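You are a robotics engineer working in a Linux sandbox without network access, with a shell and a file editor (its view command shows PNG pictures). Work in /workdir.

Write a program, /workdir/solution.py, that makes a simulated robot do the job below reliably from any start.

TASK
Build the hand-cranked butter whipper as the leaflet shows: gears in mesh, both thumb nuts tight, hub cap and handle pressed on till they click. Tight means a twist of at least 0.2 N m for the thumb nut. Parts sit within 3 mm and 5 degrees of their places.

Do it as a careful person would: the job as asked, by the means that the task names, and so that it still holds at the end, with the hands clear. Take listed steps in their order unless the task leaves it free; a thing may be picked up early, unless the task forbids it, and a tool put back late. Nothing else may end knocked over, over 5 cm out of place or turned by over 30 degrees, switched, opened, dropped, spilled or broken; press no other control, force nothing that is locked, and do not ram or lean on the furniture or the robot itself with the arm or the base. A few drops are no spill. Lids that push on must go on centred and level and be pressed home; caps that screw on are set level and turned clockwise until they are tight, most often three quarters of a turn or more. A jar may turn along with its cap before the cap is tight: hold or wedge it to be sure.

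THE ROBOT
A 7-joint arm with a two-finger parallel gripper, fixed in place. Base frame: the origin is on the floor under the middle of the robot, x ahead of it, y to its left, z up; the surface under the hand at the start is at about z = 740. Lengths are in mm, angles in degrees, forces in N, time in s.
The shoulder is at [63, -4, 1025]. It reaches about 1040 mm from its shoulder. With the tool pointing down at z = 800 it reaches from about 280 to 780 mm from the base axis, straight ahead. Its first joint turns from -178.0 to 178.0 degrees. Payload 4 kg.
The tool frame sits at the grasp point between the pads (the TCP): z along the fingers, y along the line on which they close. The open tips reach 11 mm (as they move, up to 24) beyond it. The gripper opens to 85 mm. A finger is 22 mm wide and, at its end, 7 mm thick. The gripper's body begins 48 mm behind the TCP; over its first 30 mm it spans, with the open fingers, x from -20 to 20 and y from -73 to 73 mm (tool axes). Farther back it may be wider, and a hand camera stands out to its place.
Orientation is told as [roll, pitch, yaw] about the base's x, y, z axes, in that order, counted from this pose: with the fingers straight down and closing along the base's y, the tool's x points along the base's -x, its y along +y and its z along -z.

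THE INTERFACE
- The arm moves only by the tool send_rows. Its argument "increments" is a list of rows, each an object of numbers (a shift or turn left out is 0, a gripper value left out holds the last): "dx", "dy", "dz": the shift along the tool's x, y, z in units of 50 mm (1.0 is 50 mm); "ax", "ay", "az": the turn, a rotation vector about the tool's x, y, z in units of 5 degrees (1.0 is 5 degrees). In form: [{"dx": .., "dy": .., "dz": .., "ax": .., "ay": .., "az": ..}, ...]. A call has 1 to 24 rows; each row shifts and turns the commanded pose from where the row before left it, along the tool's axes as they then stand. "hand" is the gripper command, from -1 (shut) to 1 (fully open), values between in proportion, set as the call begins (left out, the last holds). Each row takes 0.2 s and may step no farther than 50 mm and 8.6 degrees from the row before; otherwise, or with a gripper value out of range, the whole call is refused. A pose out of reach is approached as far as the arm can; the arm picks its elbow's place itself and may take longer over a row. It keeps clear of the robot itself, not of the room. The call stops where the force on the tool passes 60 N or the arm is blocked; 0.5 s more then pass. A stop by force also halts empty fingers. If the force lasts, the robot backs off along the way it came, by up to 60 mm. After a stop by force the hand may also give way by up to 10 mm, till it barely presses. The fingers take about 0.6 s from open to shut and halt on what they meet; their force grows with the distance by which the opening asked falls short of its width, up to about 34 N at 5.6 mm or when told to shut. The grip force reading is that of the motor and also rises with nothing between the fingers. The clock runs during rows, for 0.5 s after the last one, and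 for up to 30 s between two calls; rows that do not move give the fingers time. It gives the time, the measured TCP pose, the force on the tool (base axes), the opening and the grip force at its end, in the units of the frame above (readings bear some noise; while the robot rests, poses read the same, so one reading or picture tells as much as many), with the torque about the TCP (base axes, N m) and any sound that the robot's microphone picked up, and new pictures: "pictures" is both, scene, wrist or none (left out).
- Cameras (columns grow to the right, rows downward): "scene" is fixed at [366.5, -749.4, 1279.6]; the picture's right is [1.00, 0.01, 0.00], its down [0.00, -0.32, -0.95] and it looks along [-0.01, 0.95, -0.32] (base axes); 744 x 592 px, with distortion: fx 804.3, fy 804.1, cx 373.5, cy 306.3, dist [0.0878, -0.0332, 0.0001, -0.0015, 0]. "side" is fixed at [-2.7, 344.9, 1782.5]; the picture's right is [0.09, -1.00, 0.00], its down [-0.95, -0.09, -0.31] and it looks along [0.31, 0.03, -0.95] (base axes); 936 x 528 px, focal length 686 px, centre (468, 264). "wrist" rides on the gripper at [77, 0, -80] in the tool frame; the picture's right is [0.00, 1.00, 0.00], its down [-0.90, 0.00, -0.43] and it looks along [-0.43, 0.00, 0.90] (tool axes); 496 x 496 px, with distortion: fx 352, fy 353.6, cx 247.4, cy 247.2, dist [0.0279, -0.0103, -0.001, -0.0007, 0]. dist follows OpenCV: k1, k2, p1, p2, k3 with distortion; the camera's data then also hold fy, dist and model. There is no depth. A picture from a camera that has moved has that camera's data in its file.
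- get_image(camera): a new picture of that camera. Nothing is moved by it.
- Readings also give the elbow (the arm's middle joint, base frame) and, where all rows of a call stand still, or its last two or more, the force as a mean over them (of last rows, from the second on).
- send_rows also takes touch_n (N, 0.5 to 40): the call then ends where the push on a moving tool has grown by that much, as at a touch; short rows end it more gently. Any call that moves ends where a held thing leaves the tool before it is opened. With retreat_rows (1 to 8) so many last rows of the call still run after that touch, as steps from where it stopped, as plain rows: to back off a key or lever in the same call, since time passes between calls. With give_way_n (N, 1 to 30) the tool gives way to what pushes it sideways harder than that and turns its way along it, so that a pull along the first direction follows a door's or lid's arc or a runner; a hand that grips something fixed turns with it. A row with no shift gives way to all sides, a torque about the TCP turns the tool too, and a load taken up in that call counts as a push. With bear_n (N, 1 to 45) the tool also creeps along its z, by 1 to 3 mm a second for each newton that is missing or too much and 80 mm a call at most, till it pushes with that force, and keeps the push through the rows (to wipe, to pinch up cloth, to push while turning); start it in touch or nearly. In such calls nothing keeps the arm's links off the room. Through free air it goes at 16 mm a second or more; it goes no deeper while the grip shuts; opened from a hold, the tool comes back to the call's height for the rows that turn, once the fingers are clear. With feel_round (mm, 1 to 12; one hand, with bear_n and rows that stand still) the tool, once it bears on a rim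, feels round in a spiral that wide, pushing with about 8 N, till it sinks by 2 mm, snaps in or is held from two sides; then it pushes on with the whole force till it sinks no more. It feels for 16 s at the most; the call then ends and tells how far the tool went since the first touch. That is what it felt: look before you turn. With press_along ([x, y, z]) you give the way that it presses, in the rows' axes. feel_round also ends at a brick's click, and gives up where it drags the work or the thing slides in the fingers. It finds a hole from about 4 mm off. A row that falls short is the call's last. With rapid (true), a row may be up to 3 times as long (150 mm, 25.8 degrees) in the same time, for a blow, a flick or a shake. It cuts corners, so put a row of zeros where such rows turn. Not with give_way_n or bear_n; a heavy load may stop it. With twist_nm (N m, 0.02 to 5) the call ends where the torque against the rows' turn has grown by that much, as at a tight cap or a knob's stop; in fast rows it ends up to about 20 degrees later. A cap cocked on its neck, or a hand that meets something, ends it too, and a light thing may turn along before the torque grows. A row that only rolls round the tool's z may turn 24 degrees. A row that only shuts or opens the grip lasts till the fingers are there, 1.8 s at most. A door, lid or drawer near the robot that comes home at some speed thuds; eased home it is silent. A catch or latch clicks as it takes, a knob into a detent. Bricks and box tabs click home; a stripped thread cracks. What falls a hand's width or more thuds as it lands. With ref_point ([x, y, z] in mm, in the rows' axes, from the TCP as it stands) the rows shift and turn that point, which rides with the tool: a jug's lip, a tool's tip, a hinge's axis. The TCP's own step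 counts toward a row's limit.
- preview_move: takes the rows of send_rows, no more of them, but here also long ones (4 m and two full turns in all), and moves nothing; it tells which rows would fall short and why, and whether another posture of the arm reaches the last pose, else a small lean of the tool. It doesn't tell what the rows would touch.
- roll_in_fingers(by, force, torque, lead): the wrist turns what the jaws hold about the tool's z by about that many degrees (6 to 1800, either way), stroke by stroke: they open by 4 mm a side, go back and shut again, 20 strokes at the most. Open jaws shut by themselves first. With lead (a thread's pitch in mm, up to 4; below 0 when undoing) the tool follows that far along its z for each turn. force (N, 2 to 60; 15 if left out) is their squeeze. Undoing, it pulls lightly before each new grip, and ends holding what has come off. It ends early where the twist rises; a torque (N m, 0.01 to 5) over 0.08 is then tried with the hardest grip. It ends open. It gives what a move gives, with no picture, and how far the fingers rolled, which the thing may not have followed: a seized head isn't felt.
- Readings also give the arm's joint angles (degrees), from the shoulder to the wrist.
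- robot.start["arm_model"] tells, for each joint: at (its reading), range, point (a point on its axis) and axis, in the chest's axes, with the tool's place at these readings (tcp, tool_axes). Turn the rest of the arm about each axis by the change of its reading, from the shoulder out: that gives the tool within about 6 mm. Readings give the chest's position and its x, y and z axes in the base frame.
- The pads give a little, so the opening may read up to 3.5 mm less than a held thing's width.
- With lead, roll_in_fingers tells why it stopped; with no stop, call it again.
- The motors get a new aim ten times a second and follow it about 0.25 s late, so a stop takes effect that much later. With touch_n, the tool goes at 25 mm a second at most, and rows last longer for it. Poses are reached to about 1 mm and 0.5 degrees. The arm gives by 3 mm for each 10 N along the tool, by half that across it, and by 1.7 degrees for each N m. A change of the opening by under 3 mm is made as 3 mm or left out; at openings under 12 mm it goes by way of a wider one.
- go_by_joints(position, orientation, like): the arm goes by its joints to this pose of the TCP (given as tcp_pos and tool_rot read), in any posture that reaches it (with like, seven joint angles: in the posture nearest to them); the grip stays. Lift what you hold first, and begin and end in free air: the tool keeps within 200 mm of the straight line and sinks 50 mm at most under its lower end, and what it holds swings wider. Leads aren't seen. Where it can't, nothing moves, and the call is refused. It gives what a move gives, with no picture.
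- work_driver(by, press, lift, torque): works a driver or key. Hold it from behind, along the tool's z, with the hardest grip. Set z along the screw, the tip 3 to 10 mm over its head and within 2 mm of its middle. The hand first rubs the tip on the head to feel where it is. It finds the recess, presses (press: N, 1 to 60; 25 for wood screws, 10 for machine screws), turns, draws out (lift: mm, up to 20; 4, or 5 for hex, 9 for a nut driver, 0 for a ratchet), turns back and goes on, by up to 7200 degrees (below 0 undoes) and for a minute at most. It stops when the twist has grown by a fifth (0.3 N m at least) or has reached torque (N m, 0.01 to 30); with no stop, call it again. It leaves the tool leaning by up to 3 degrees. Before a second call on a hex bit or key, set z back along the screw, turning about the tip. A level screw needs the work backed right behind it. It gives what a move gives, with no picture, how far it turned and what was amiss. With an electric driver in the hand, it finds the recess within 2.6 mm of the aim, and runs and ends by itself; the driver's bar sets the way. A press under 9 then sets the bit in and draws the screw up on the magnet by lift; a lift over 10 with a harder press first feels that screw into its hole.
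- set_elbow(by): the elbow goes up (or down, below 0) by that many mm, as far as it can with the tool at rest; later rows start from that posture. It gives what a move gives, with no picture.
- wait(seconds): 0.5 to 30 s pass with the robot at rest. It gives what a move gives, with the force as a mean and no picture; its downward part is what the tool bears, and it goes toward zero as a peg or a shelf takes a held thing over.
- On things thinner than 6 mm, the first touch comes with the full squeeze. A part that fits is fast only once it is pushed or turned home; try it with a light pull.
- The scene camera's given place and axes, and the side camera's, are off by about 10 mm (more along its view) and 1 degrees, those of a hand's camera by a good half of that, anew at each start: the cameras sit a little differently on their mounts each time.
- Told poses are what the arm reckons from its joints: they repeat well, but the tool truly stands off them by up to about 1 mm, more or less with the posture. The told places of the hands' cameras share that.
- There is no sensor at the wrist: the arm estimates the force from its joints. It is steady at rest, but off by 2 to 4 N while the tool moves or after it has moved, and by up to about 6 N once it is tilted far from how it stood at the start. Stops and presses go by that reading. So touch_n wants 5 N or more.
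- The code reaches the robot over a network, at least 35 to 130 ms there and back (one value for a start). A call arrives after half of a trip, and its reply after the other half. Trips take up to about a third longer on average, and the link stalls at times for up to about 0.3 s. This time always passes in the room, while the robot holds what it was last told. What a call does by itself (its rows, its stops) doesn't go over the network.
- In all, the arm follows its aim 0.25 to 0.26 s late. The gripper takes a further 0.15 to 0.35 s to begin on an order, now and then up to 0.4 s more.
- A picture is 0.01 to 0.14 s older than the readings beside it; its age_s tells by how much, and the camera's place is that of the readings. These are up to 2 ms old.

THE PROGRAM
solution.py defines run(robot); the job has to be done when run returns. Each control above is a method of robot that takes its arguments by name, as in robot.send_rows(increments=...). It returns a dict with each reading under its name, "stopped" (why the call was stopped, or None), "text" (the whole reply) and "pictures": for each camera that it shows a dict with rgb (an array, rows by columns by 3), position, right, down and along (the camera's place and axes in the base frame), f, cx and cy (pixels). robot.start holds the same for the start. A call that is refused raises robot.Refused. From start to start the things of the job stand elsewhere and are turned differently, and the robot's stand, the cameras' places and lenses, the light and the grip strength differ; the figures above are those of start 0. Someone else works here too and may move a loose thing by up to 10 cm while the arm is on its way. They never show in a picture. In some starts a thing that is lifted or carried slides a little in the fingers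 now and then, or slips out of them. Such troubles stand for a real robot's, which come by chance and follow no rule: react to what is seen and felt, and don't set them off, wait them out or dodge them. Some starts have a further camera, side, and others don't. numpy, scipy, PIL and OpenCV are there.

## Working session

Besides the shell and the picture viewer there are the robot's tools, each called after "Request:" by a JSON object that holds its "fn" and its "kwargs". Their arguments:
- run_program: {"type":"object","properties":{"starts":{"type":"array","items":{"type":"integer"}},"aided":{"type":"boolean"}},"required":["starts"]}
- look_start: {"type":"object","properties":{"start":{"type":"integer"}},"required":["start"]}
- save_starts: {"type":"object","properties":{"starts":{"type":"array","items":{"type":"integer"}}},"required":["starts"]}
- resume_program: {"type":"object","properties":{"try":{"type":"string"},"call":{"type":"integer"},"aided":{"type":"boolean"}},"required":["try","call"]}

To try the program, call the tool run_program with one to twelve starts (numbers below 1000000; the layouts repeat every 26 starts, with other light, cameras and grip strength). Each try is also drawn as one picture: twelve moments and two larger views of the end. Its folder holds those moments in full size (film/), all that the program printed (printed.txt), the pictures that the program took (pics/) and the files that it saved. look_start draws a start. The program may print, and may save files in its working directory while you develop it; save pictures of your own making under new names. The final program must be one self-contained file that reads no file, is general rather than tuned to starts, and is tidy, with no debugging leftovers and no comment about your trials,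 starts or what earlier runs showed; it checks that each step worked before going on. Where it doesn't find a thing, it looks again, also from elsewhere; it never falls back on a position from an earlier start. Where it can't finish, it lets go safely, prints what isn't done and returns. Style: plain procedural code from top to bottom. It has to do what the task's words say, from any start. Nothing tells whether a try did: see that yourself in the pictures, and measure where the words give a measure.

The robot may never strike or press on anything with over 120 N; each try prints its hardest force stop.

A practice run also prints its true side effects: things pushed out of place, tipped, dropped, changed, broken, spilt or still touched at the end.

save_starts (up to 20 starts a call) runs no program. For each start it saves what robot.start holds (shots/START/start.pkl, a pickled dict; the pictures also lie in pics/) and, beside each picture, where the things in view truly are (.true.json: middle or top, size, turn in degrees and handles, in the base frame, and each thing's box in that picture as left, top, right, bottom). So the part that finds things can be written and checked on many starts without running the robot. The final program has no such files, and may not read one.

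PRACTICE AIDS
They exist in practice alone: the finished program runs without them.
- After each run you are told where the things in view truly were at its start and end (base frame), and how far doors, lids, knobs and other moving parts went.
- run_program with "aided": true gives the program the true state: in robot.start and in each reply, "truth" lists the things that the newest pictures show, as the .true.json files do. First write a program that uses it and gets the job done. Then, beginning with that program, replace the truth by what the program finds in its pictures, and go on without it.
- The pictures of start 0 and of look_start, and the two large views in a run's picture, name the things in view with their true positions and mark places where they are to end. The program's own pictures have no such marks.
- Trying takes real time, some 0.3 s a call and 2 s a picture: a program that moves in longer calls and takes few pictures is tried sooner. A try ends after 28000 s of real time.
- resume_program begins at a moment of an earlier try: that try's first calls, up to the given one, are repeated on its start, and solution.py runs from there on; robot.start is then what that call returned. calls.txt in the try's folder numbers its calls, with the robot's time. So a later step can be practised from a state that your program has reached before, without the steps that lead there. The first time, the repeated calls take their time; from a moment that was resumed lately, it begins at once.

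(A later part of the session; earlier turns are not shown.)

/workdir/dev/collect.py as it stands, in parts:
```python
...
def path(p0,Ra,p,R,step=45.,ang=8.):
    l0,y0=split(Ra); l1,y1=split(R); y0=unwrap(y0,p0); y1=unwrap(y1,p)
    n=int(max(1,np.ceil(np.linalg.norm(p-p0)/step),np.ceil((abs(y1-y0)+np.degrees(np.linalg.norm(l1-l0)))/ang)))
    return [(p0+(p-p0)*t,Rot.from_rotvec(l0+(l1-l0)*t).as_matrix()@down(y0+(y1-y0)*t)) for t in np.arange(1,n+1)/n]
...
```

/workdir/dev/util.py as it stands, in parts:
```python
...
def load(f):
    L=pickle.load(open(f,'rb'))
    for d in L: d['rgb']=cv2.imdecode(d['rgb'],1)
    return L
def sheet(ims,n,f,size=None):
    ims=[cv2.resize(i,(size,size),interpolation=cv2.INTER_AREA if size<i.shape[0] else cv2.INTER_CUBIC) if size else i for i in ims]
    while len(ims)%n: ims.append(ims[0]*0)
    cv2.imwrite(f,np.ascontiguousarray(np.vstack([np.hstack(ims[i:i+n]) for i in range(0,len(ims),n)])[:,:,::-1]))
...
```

View /workdir/tmp/a.jpg

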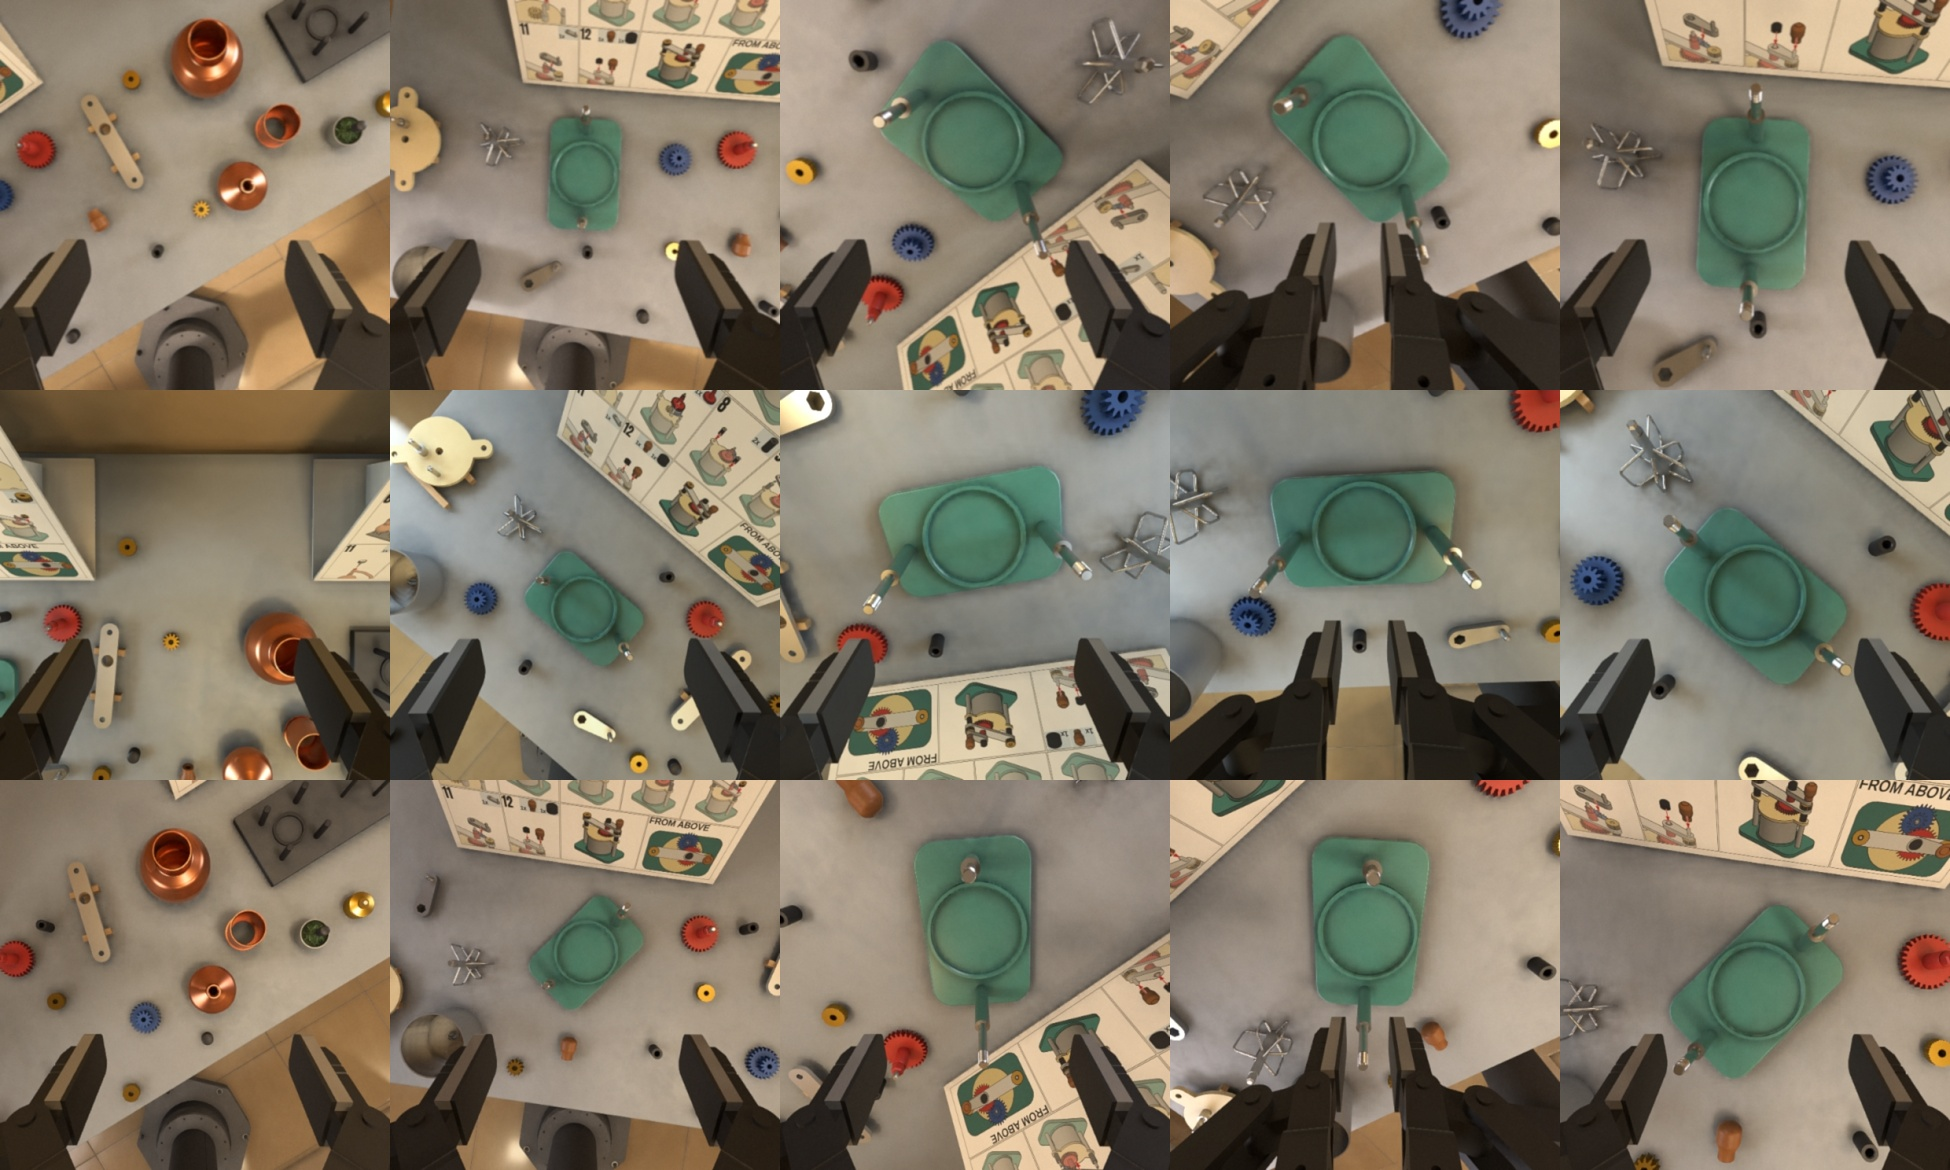

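```bash
cd /workdir && ls -la . dev tmp runs && cat dev/base0.py
```

```text
.:
total 44
drwxr-xr-x  8 agent agent 4096 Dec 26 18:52 .
drwxr-xr-x 22 root  root  4096 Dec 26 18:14 ..
drwxr-xr-x  2 agent agent 4096 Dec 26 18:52 dev
drwxr-xr-x  2 agent agent 4096 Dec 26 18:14 pics
drwxr-xr-x 31 agent agent 4096 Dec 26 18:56 runs
drwxr-xr-x 28 agent agent 4096 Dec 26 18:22 shots
-rw-r--r--  1 agent agent 4366 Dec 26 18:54 solution.py
drwxr-xr-x  3 agent agent 4096 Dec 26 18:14 start0
drwxr-xr-x  2 agent agent 4096 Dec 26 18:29 tmp

dev:
total 36
drwxr-xr-x 2 agent agent 4096 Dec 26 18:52 .
drwxr-xr-x 8 agent agent 4096 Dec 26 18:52 ..
-rw-r--r-- 1 agent agent 3083 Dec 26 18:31 base0.py
-rw-r--r-- 1 agent agent 4366 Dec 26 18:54 collect.py
-rw-r--r-- 1 agent agent 1932 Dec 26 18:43 meas.py
-rw-r--r-- 1 agent agent  637 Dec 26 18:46 plot.py
-rw-r--r-- 1 agent agent 1772 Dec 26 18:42 sift_cal.py
-rw-r--r-- 1 agent agent  615 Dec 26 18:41 util.py

runs:
total 124
drwxr-xr-x 31 agent agent 4096 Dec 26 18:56 .
drwxr-xr-x  8 agent agent 4096 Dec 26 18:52 ..
drwxr-xr-x  3 agent agent 4096 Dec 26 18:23 003_start20
drwxr-xr-x  4 agent agent 4096 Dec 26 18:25 004_start0
drwxr-xr-x  4 agent agent 4096 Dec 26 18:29 005_start0
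drwxr-xr-x  4 agent agent 4096 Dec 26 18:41 006_start0
drwxr-xr-x  4 agent agent 4096 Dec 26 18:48 007_start22
drwxr-xr-x  4 agent agent 4096 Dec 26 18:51 008_start35
drwxr-xr-x  4 agent agent 4096 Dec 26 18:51 008_start38
drwxr-xr-x  4 agent agent 4096 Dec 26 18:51 008_start50
drwxr-xr-x  4 agent agent 4096 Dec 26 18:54 009_start26
drwxr-xr-x  4 agent agent 4096 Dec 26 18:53 009_start27
drwxr-xr-x  4 agent agent 4096 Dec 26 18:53 009_start28
drwxr-xr-x  4 agent agent 4096 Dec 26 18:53 009_start29
drwxr-xr-x  4 agent agent 4096 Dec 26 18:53 009_start30
drwxr-xr-x  4 agent agent 4096 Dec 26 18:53 009_start31
drwxr-xr-x  4 agent agent 4096 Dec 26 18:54 009_start32
drwxr-xr-x  4 agent agent 4096 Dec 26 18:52 009_start33
drwxr-xr-x  4 agent agent 4096 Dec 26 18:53 009_start34
drwxr-xr-x  4 agent agent 4096 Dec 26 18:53 009_start36
drwxr-xr-x  4 agent agent 4096 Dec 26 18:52 009_start37
drwxr-xr-x  4 agent agent 4096 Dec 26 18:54 009_start39
drwxr-xr-x  4 agent agent 4096 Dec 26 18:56 010_start27
drwxr-xr-x  4 agent agent 4096 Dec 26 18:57 010_start30
drwxr-xr-x  4 agent agent 4096 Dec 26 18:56 010_start31
drwxr-xr-x  4 agent agent 4096 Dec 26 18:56 010_start33
drwxr-xr-x  4 agent agent 4096 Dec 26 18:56 010_start34
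drwxr-xr-x  4 agent agent 4096 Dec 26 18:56 010_start36
drwxr-xr-x  4 agent agent 4096 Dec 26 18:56 010_start37
drwxr-xr-x  4 agent agent 4096 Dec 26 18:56 010_start40
drwxr-xr-x  4 agent agent 4096 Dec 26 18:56 010_start41

tmp:
total 14180
drwxr-xr-x 2 agent agent    4096 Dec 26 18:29 .
drwxr-xr-x 8 agent agent    4096 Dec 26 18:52 ..
-rw-r--r-- 1 agent agent  573850 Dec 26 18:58 a.jpg
-rw-r--r-- 1 agent agent 2614679 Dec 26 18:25 a.png
-rw-r--r-- 1 agent agent 2586481 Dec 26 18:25 b.png
-rw-r--r-- 1 agent agent 2617669 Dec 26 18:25 c.png
-rw-r--r-- 1 agent agent 2371040 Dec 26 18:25 d.png
-rw-r--r-- 1 agent agent  742660 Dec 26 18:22 m_scene_0.jpg
-rw-r--r-- 1 agent agent  771484 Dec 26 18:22 m_scene_1.jpg
-rw-r--r-- 1 agent agent  127308 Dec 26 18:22 m_scene_2.jpg
-rw-r--r-- 1 agent agent 1138701 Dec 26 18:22 m_side_0.jpg
-rw-r--r-- 1 agent agent   91101 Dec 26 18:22 m_side_1.jpg
-rw-r--r-- 1 agent agent  768178 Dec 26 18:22 m_wrist_0.jpg
-rw-r--r-- 1 agent agent   71383 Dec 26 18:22 m_wrist_1.jpg
-rw-r--r-- 1 agent agent     292 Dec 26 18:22 tr.py
import numpy as np, cv2, pickle
from scipy.spatial.transform import Rotation as Rot
R0=np.diag([-1.,1.,-1.])
class S: shots=[]
def rot_of(rpy): return Rot.from_euler('xyz',rpy,degrees=True).as_matrix()@R0
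def rpy_of(R): return Rot.from_matrix(R@R0).as_euler('xyz',degrees=True)
def down(yaw): return rot_of([0,0,yaw])
def Rz(a): return Rot.from_euler('z',a,degrees=True).as_matrix()
def begin(robot):
    S.robot=robot; r=robot.start; S.r=r; S.p=np.array(r['tcp_pos'],float); S.R=rot_of(r['tool_rot']); S.shots=[]
def split(R):
    z=R[:,2]; ax=np.cross([0,0,-1],z); s=np.linalg.norm(ax)
    lean=ax/s*np.arctan2(s,-z[2]) if s>1e-9 else np.zeros(3)
    M=Rot.from_rotvec(-lean).as_matrix()@R@R0
    return lean,np.degrees(np.arctan2(M[1,0],M[0,0]))
def az(p): return np.degrees(np.arctan2(p[1],p[0]-60))
def unwrap(yaw,p): return az(p)-180+(yaw-az(p))%360-180
def path(p0,Ra,p,R,step=45.,ang=8.):
    l0,y0=split(Ra); l1,y1=split(R); y0=unwrap(y0,p0); y1=unwrap(y1,p)
    n=int(max(1,np.ceil(np.linalg.norm(p-p0)/step),np.ceil((abs(y1-y0)+np.degrees(np.linalg.norm(l1-l0)))/ang)))
    return [(p0+(p-p0)*t,Rot.from_rotvec(l0+(l1-l0)*t).as_matrix()@down(y0+(y1-y0)*t)) for t in np.arange(1,n+1)/n]
def rows_of(poses):
    rows=[];p0,Ra=S.p,S.R
    for p,R in poses:
        d=Ra.T@(p-p0)/50; a=Rot.from_matrix(Ra.T@R).as_rotvec(degrees=True)/5
        rows.append(dict(zip(('dx','dy','dz','ax','ay','az'),map(float,[*d,*a])))); p0,Ra=p,R
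    return rows
def go(*way,**kw):
    poses=[];p0,Ra=S.p,S.R
    for p,R in way:
        p=np.array(p,float); poses+=path(p0,Ra,p,R); p0,Ra=p,R
    while poses:
        part,poses=poses[:24],poses[24:]
        r=S.robot.send_rows(increments=rows_of(part),**kw); S.r=r; S.p,S.R=part[-1]
        if r['stopped'] or np.linalg.norm(S.p-r['tcp_pos'])>5:
            print('SHORT',np.round(S.p),r['tcp_pos'],r['stopped'],r['joint angles']); S.p=np.array(r['tcp_pos'],float); S.R=rot_of(r['tool_rot']); return False
    return True
def snap(tag,hand=None):
    r=S.robot.send_rows(increments=[{}],pictures='wrist',**({} if hand is None else dict(hand=hand))); S.r=r
    d={k:r[k] for k in ('tcp_pos','tool_rot','finger_gap','joint angles')}; d.update(r['pictures']['wrist']); d['tag']=tag
    d['rgb']=cv2.imencode('.png',d['rgb'])[1]; S.shots.append(d)
def save(name='shots.pkl'): pickle.dump(S.shots,open(name,'wb'))
CAMP=np.array([77,0,-80.]); CAMR=np.array([[0,1,0],[-0.9028,0,-0.4302],[-0.4302,0,0.9028]]).T
def box(x0,x1,y0,y1,z0,z1,d=10):
    g=[np.linspace(a,b,int((b-a)/d)+2) for a,b in ((x0,x1),(y0,y1),(z0,z1))]
    return np.stack(np.meshgrid(*g),-1).reshape(-1,3)
HAND=np.vstack([box(-11,11,42,56,-30,11),box(-11,11,-56,-42,-30,11),box(-20,20,-74,74,-95,-33),box(-58,40,-38,38,-300,-85,20),box(40,102,-20,20,-125,-76),box(35,80,-45,45,-165,-128)])
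def clearance(p,R,cyl,leaf):
    P=HAND@R.T+p; c=P[:,2].min()-740
    for x,y,r,top in cyl: c=min(c,np.maximum(np.hypot(P[:,0]-x,P[:,1]-y)-r,P[:,2]-top).min())
    A,B,n=leaf; t=(P-A)@(B-A)/np.linalg.norm(B-A)
    return min(c,np.maximum((P-A)@n,np.maximum(-t,t-np.linalg.norm(B-A))).min())
```

```bash
cd /workdir && cat dev/collect.py | tail -90; cat dev/util.py; cat tmp/tr.py; cat dev/meas.py
```

```text
import numpy as np, cv2, pickle
from scipy.spatial.transform import Rotation as Rot
R0=np.diag([-1.,1.,-1.])
class S: shots=[]
def rot_of(rpy): return Rot.from_euler('xyz',rpy,degrees=True).as_matrix()@R0
def rpy_of(R): return Rot.from_matrix(R@R0).as_euler('xyz',degrees=True)
def down(yaw): return rot_of([0,0,yaw])
def Rz(a): return Rot.from_euler('z',a,degrees=True).as_matrix()
def begin(robot):
    S.robot=robot; r=robot.start; S.r=r; S.p=np.array(r['tcp_pos'],float); S.R=rot_of(r['tool_rot']); S.shots=[]
def split(R):
    z=R[:,2]; ax=np.cross([0,0,-1],z); s=np.linalg.norm(ax)
    lean=ax/s*np.arctan2(s,-z[2]) if s>1e-9 else np.zeros(3)
    M=Rot.from_rotvec(-lean).as_matrix()@R@R0
    return lean,np.degrees(np.arctan2(M[1,0],M[0,0]))
def az(p): return np.degrees(np.arctan2(p[1],p[0]-60))
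def unwrap(yaw,p): return az(p)-180+(yaw-az(p))%360-180
def path(p0,Ra,p,R,step=45.,ang=8.):
    l0,y0=split(Ra); l1,y1=split(R); y0=unwrap(y0,p0); y1=unwrap(y1,p)
    n=int(max(1,np.ceil(np.linalg.norm(p-p0)/step),np.ceil((abs(y1-y0)+np.degrees(np.linalg.norm(l1-l0)))/ang)))
    return [(p0+(p-p0)*t,Rot.from_rotvec(l0+(l1-l0)*t).as_matrix()@down(y0+(y1-y0)*t)) for t in np.arange(1,n+1)/n]
def rows_of(poses):
    rows=[];p0,Ra=S.p,S.R
    for p,R in poses:
        d=Ra.T@(p-p0)/50; a=Rot.from_matrix(Ra.T@R).as_rotvec(degrees=True)/5
        rows.append(dict(zip(('dx','dy','dz','ax','ay','az'),map(float,[*d,*a])))); p0,Ra=p,R
    return rows
def go(*way,**kw):
    poses=[];p0,Ra=S.p,S.R
    for p,R in way:
        p=np.array(p,float); poses+=path(p0,Ra,p,R); p0,Ra=p,R
    while poses:
        part,poses=poses[:24],poses[24:]
        r=S.robot.send_rows(increments=rows_of(part),**kw); S.r=r; S.p,S.R=part[-1]
        if r['stopped'] or np.linalg.norm(S.p-r['tcp_pos'])>5:
            print('SHORT',np.round(S.p),r['tcp_pos'],r['stopped'],r['joint angles']); S.p=np.array(r['tcp_pos'],float); S.R=rot_of(r['tool_rot']); return False
    return True
def snap(tag,hand=None):
    r=S.robot.send_rows(increments=[{}],pictures='wrist',**({} if hand is None else dict(hand=hand))); S.r=r
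    d={k:r[k] for k in ('tcp_pos','tool_rot','finger_gap','joint angles')}; d.update(r['pictures']['wrist']); d['tag']=tag
    d['rgb']=cv2.imencode('.png',d['rgb'])[1]; S.shots.append(d)
def save(name='shots.pkl'): pickle.dump(S.shots,open(name,'wb'))
CAMP=np.array([77,0,-80.]); CAMR=np.array([[0,1,0],[-0.9028,0,-0.4302],[-0.4302,0,0.9028]]).T
def box(x0,x1,y0,y1,z0,z1,d=10):
    g=[np.linspace(a,b,int((b-a)/d)+2) for a,b in ((x0,x1),(y0,y1),(z0,z1))]
    return np.stack(np.meshgrid(*g),-1).reshape(-1,3)
HAND=np.vstack([box(-11,11,42,56,-30,11),box(-11,11,-56,-42,-30,11),box(-20,20,-74,74,-95,-33),box(-58,40,-38,38,-300,-85,20),box(40,102,-20,20,-125,-76),box(35,80,-45,45,-165,-128)])
def clearance(p,R,cyl,leaf):
    P=HAND@R.T+p; c=P[:,2].min()-740
    for x,y,r,top in cyl: c=min(c,np.maximum(np.hypot(P[:,0]-x,P[:,1]-y)-r,P[:,2]-top).min())
    A,B,n=leaf; t=(P-A)@(B-A)/np.linalg.norm(B-A)
    return min(c,np.maximum((P-A)@n,np.maximum(-t,t-np.linalg.norm(B-A))).min())
def lean_pose(a,r,z,lean,rel=-180):
    u=Rz(a)[:,0]; R=Rot.from_rotvec(-Rz(a)[:,1]*lean,degrees=True).as_matrix()@down(a+rel)
    return np.array([60,0,0])+u*r+[0,0,z],R
def run(robot):
    begin(robot); things=[]
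    def keep(r):
        for t in r.get('truth',[]):
            if not any(o['name']==t['name'] and o['centre']==t['centre'] for o in things): things.append(t)
    keep(robot.start); first=list(things)
    b=[t for t in things if t['name']=='whipper base'][0]; c=np.array(b['centre']); a0=az(c)
    offs=[-60,-40,-20,0,20,40]
    if az(S.p)>a0: offs=offs[::-1]
    go((np.array([S.p[0],S.p[1],1090]),S.R))
    p,R=lean_pose(a0+offs[0],585,1085,25)
    js=[]
    for o in offs:
        go(lean_pose(a0+o,585,1085,25)); snap('survey'); keep(S.r); js.append(S.r['joint angles'])
    b=[t for t in things if t['name']=='whipper base'][-1]; c=np.array(b['centre']); a0=az(c)
    rr=min(np.hypot(c[0]-60,c[1]),660)
    go(lean_pose(a0,rr-20,1040,10,-100))
    for rel,h in ((-50,1),(-137,0.3),(-223,-0.5),(-310,1)):
        go(lean_pose(a0,rr,945,0,rel),hand=h); snap('cal'); js.append(S.r['joint angles']); keep(S.r)
    go(lean_pose(a0,rr-30,930,28,-180)); snap('lean')
    pickle.dump(dict(shots=S.shots,truth=things,first=first),open('data.pkl','wb'))
    print(js[0])
import pickle,numpy as np,cv2,sys
sys.path.insert(0,'/workdir/dev')
def load(f):
    L=pickle.load(open(f,'rb'))
    for d in L: d['rgb']=cv2.imdecode(d['rgb'],1)
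    return L
def sheet(ims,n,f,size=None):
    ims=[cv2.resize(i,(size,size),interpolation=cv2.INTER_AREA if size<i.shape[0] else cv2.INTER_CUBIC) if size else i for i in ims]
    while len(ims)%n: ims.append(ims[0]*0)
    cv2.imwrite(f,np.ascontiguousarray(np.vstack([np.hstack(ims[i:i+n]) for i in range(0,len(ims),n)])[:,:,::-1]))
def label(im,t):
    im=np.ascontiguousarray(im).copy(); cv2.putText(im,str(t),(5,22),0,0.7,(255,255,0),2); return im
import pickle, json, glob, numpy as np
def truth(s):
    out=[]
    for f in glob.glob(f'/workdir/shots/{s}/pics/*.true.json'):
        for t in json.load(open(f))['things']:
            if not any(o['name']==t['name'] and o['centre']==t['centre'] for o in out): out.append(t)
    return out
import sys; sys.path.insert(0,'/workdir/dev')
from util import *
from base0 import *
L=load('/workdir/runs/006_start0/shots.pkl')
K=np.array([[352,0,247.4],[0,353.6,247.2],[0,0,1]]); D=L[0]['dist']
X=np.array([1.36,-0.77,10.9,-0.62,-0.36,0.04])
def cam(d):
    U,_,V=np.linalg.svd(np.column_stack([d['right'],d['down'],d['along']])); R=U@V
    return R@Rot.from_rotvec(X[3:],degrees=True).as_matrix(), d['position']+R@X[:3]
def proj(d,P):
    R,p=cam(d); q=(P-p)@R; x=q[...,0]/q[...,2]; y=q[...,1]/q[...,2]; r2=x*x+y*y; k=1+D[0]*r2+D[1]*r2*r2
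    return np.stack([352*(x*k+2*D[2]*x*y+D[3]*(r2+2*x*x))+247.4,353.6*(y*k+D[2]*(r2+2*y*y)+2*D[3]*x*y)+247.2],-1)
def plane(d,o,a,b,ra,rb,s,tick=10):
    A,B=np.meshgrid(np.arange(ra[0],ra[1],1/s),np.arange(rb[1],rb[0],-1/s))
    uv=proj(d,np.array(o)+A[...,None]*a+B[...,None]*b).astype(np.float32)
    im=cv2.remap(d['rgb'],uv[...,0],uv[...,1],cv2.INTER_CUBIC)
    im=(255*(im/255.)**0.8).astype(np.uint8); g=im.copy()
    for t in range(-200,200,tick):
        if ra[0]<=t<ra[1]: cv2.line(g,(int(round((t-ra[0])*s)),0),(int(round((t-ra[0])*s)),9999),(0,255,255),1); cv2.putText(im,str(t),(int((t-ra[0])*s)+2,im.shape[0]-4),0,0.4,(255,255,0),1)
        if rb[0]<=t<rb[1]: cv2.line(g,(0,int(round((rb[1]-t)*s))),(9999,int(round((rb[1]-t)*s))),(0,255,255),1); cv2.putText(im,str(t),(2,int((rb[1]-t)*s)-2),0,0.4,(255,255,0),1)
    return cv2.addWeighted(im,0.75,g,0.25,0)
def top(i,o,yaw,ra,rb,s,tick=10): R=Rz(yaw); return plane(L[i],o,R[:,0],R[:,1],ra,rb,s,tick)
def side(i,o,ra,rb,s,tick=5):
    v=cam(L[i])[1]-o; a=np.array([-v[1],v[0],0]); a/=np.linalg.norm(a); return plane(L[i],o,a,np.array([0,0,1.]),ra,rb,s,tick)
def row(ims):
    h=max(i.shape[0] for i in ims); return np.hstack([np.pad(i,((0,h-i.shape[0]),(0,4),(0,0))) for i in ims])
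def col(ims,f):
    w=max(i.shape[1] for i in ims); cv2.imwrite(f,np.vstack([np.pad(i,((0,4),(0,w-i.shape[1]),(0,0))) for i in ims])[:,:,::-1])
```

View /workdir/start0/pics/000_scene.png

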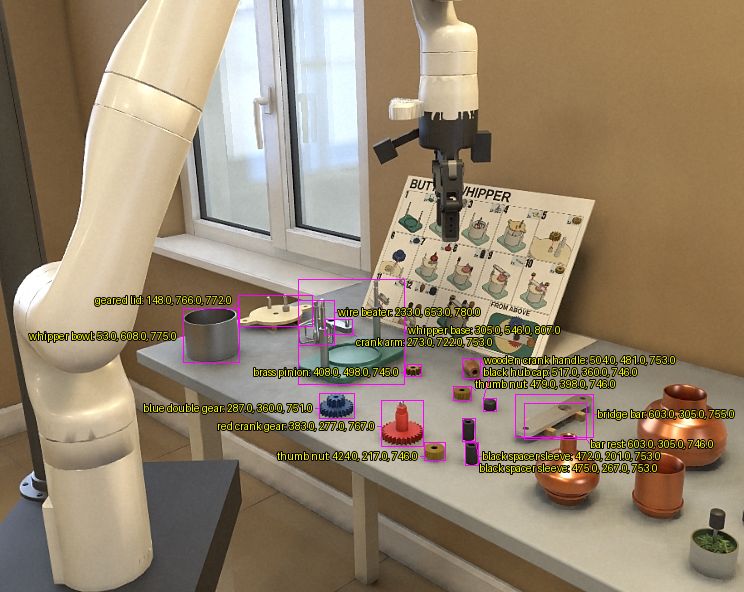

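```bash
cd /workdir && ls runs/*/data.pkl && python3 -c "
import pickle,glob,sys,cv2,numpy as np
sys.path.insert(0,'dev')
from util import *
d=pickle.load(open('runs/010_start30/data.pkl','rb'))
for t in d['truth']: print(t)
print({k:v for k,v in d['shots'][0].items() if k!='rgb'})
ims=[cv2.imdecode(s['rgb'],1) for s in d['shots']]
sheet(ims,4,'tmp/a.jpg')
"
```

```text
runs/008_start35/data.pkl
runs/008_start38/data.pkl
runs/008_start50/data.pkl
runs/009_start26/data.pkl
runs/009_start28/data.pkl
runs/009_start29/data.pkl
runs/009_start32/data.pkl
runs/009_start39/data.pkl
runs/010_start27/data.pkl
runs/010_start30/data.pkl
runs/010_start31/data.pkl
runs/010_start33/data.pkl
runs/010_start34/data.pkl
runs/010_start36/data.pkl
runs/010_start37/data.pkl
runs/010_start40/data.pkl
runs/010_start41/data.pkl
{'name': 'whipper base', 'centre': [336.0, 609.0, 807.0], 'size': [176.0, 112.0, 134.0], 'yaw': 118.0, 'tilt': 0, 'foot_top_z': [740.0, 874.0]}
{'name': 'whipper bowl', 'centre': [131.0, 633.0, 775.0], 'size': [92.0, 92.0, 70.0], 'yaw': -45.0, 'tilt': 0, 'foot_top_z': [740.0, 810.0]}
{'name': 'geared lid', 'centre': [40.0, 749.0, 760.0], 'size': [162.0, 104.0, 40.0], 'yaw': 16.0, 'tilt': 0, 'foot_top_z': [740.0, 780.0]}
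{'name': 'bridge bar', 'centre': [594.0, 396.0, 755.0], 'size': [164.0, 28.0, 6.0], 'yaw': 45.0, 'tilt': 0, 'foot_top_z': [752.0, 758.0]}
{'name': 'wire beater', 'centre': [284.0, 804.0, 780.0], 'size': [69.0, 69.0, 80.0], 'yaw': -60.0, 'tilt': 0, 'foot_top_z': [740.0, 820.0]}
{'name': 'brass pinion', 'centre': [354.0, 297.0, 745.0], 'size': [27.0, 27.0, 10.0], 'yaw': 39.0, 'tilt': 0, 'foot_top_z': [740.0, 750.0]}
{'name': 'blue double gear', 'centre': [308.0, 456.0, 751.0], 'size': [51.0, 51.0, 23.0], 'yaw': -132.0, 'tilt': 0, 'foot_top_z': [740.0, 763.0]}
{'name': 'red crank gear', 'centre': [586.0, 517.0, 767.0], 'size': [59.0, 59.0, 54.0], 'yaw': 29.0, 'tilt': 0, 'foot_top_z': [740.0, 794.0]}
{'name': 'crank arm', 'centre': [190.0, 706.0, 753.0], 'size': [71.0, 28.0, 26.0], 'yaw': 5.0, 'tilt': 0, 'foot_top_z': [740.0, 766.0]}
{'name': 'black spacer sleeve', 'centre': [178.0, 563.0, 753.0], 'size': [17.0, 17.0, 26.0], 'yaw': 32.0, 'tilt': 0, 'foot_top_z': [740.0, 766.0]}
{'name': 'black spacer sleeve', 'centre': [523.0, 609.0, 753.0], 'size': [17.0, 17.0, 26.0], 'yaw': 4.0, 'tilt': 0, 'foot_top_z': [740.0, 766.0]}
{'name': 'thumb nut', 'centre': [482.0, 501.0, 746.0], 'size': [27.0, 27.0, 13.0], 'yaw': 33.0, 'tilt': 0, 'foot_top_z': [740.0, 753.0]}
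{'name': 'thumb nut', 'centre': [482.0, 152.0, 746.0], 'size': [27.0, 27.0, 13.0], 'yaw': -70.0, 'tilt': 0, 'foot_top_z': [740.0, 753.0]}
{'name': 'black hub cap', 'centre': [404.0, 340.0, 746.0], 'size': [20.0, 20.0, 13.0], 'yaw': -156.0, 'tilt': 0, 'foot_top_z': [740.0, 753.0]}
{'name': 'wooden crank handle', 'centre': [524.0, 461.0, 753.0], 'size': [26.0, 26.0, 35.0], 'yaw': -153.0, 'tilt': 90, 'foot_top_z': [740.0, 766.0]}
{'name': 'lid rest', 'centre': [138.0, 810.0, 746.0], 'size': [88.0, 66.0, 12.0], 'yaw': -45.0, 'tilt': 0, 'foot_top_z': [740.0, 752.0]}
{'name': 'whipper leaflet', 'centre': [532.0, 779.0, 873.0], 'size': [420.0, 193.0, 265.0], 'yaw': -45.0, 'tilt': 0, 'foot_top_z': [740.0, 1005.0]}
{'name': 'bar rest', 'centre': [594.0, 396.0, 746.0], 'size': [48.0, 82.0, 12.0], 'yaw': -45.0, 'tilt': 0, 'foot_top_z': [740.0, 752.0]}
{'name': 'copper onion dome', 'centre': [576.0, 187.0, 780.0], 'size': [74.0, 74.0, 80.0], 'yaw': -45.0, 'tilt': 0, 'foot_top_z': [740.0, 820.0]}
{'name': 'herb basket', 'centre': [697.0, 53.0, 772.0], 'size': [45.0, 45.0, 65.0], 'yaw': -45.0, 'tilt': 0, 'foot_top_z': [740.0, 805.0]}
{'tcp_pos': [-98.0, 562.6, 1084.9], 'tool_rot': [-0.2, 25.2, -74.3], 'finger_gap': 85.1, 'joint angles': [88.6, 22.0, -25.3, 79.5, 13.3, 55.6, -9.6], 'position': array([-106.8,  597. , 1190.6]), 'right': array([ 0.9622,  0.2725, -0.0041]), 'down': array([ 0.2725, -0.9622,  0.0052]), 'along': array([-0.0025, -0.0062, -1.    ]), 'f': 352.0, 'cx': 247.4, 'cy': 247.2, 'fy': 353.6, 'dist': array([ 0.0279, -0.0103, -0.001 , -0.0007,  0.    ]), 'model': 'radial', 'age_s': 0.106, 'tag': 'survey'}
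```

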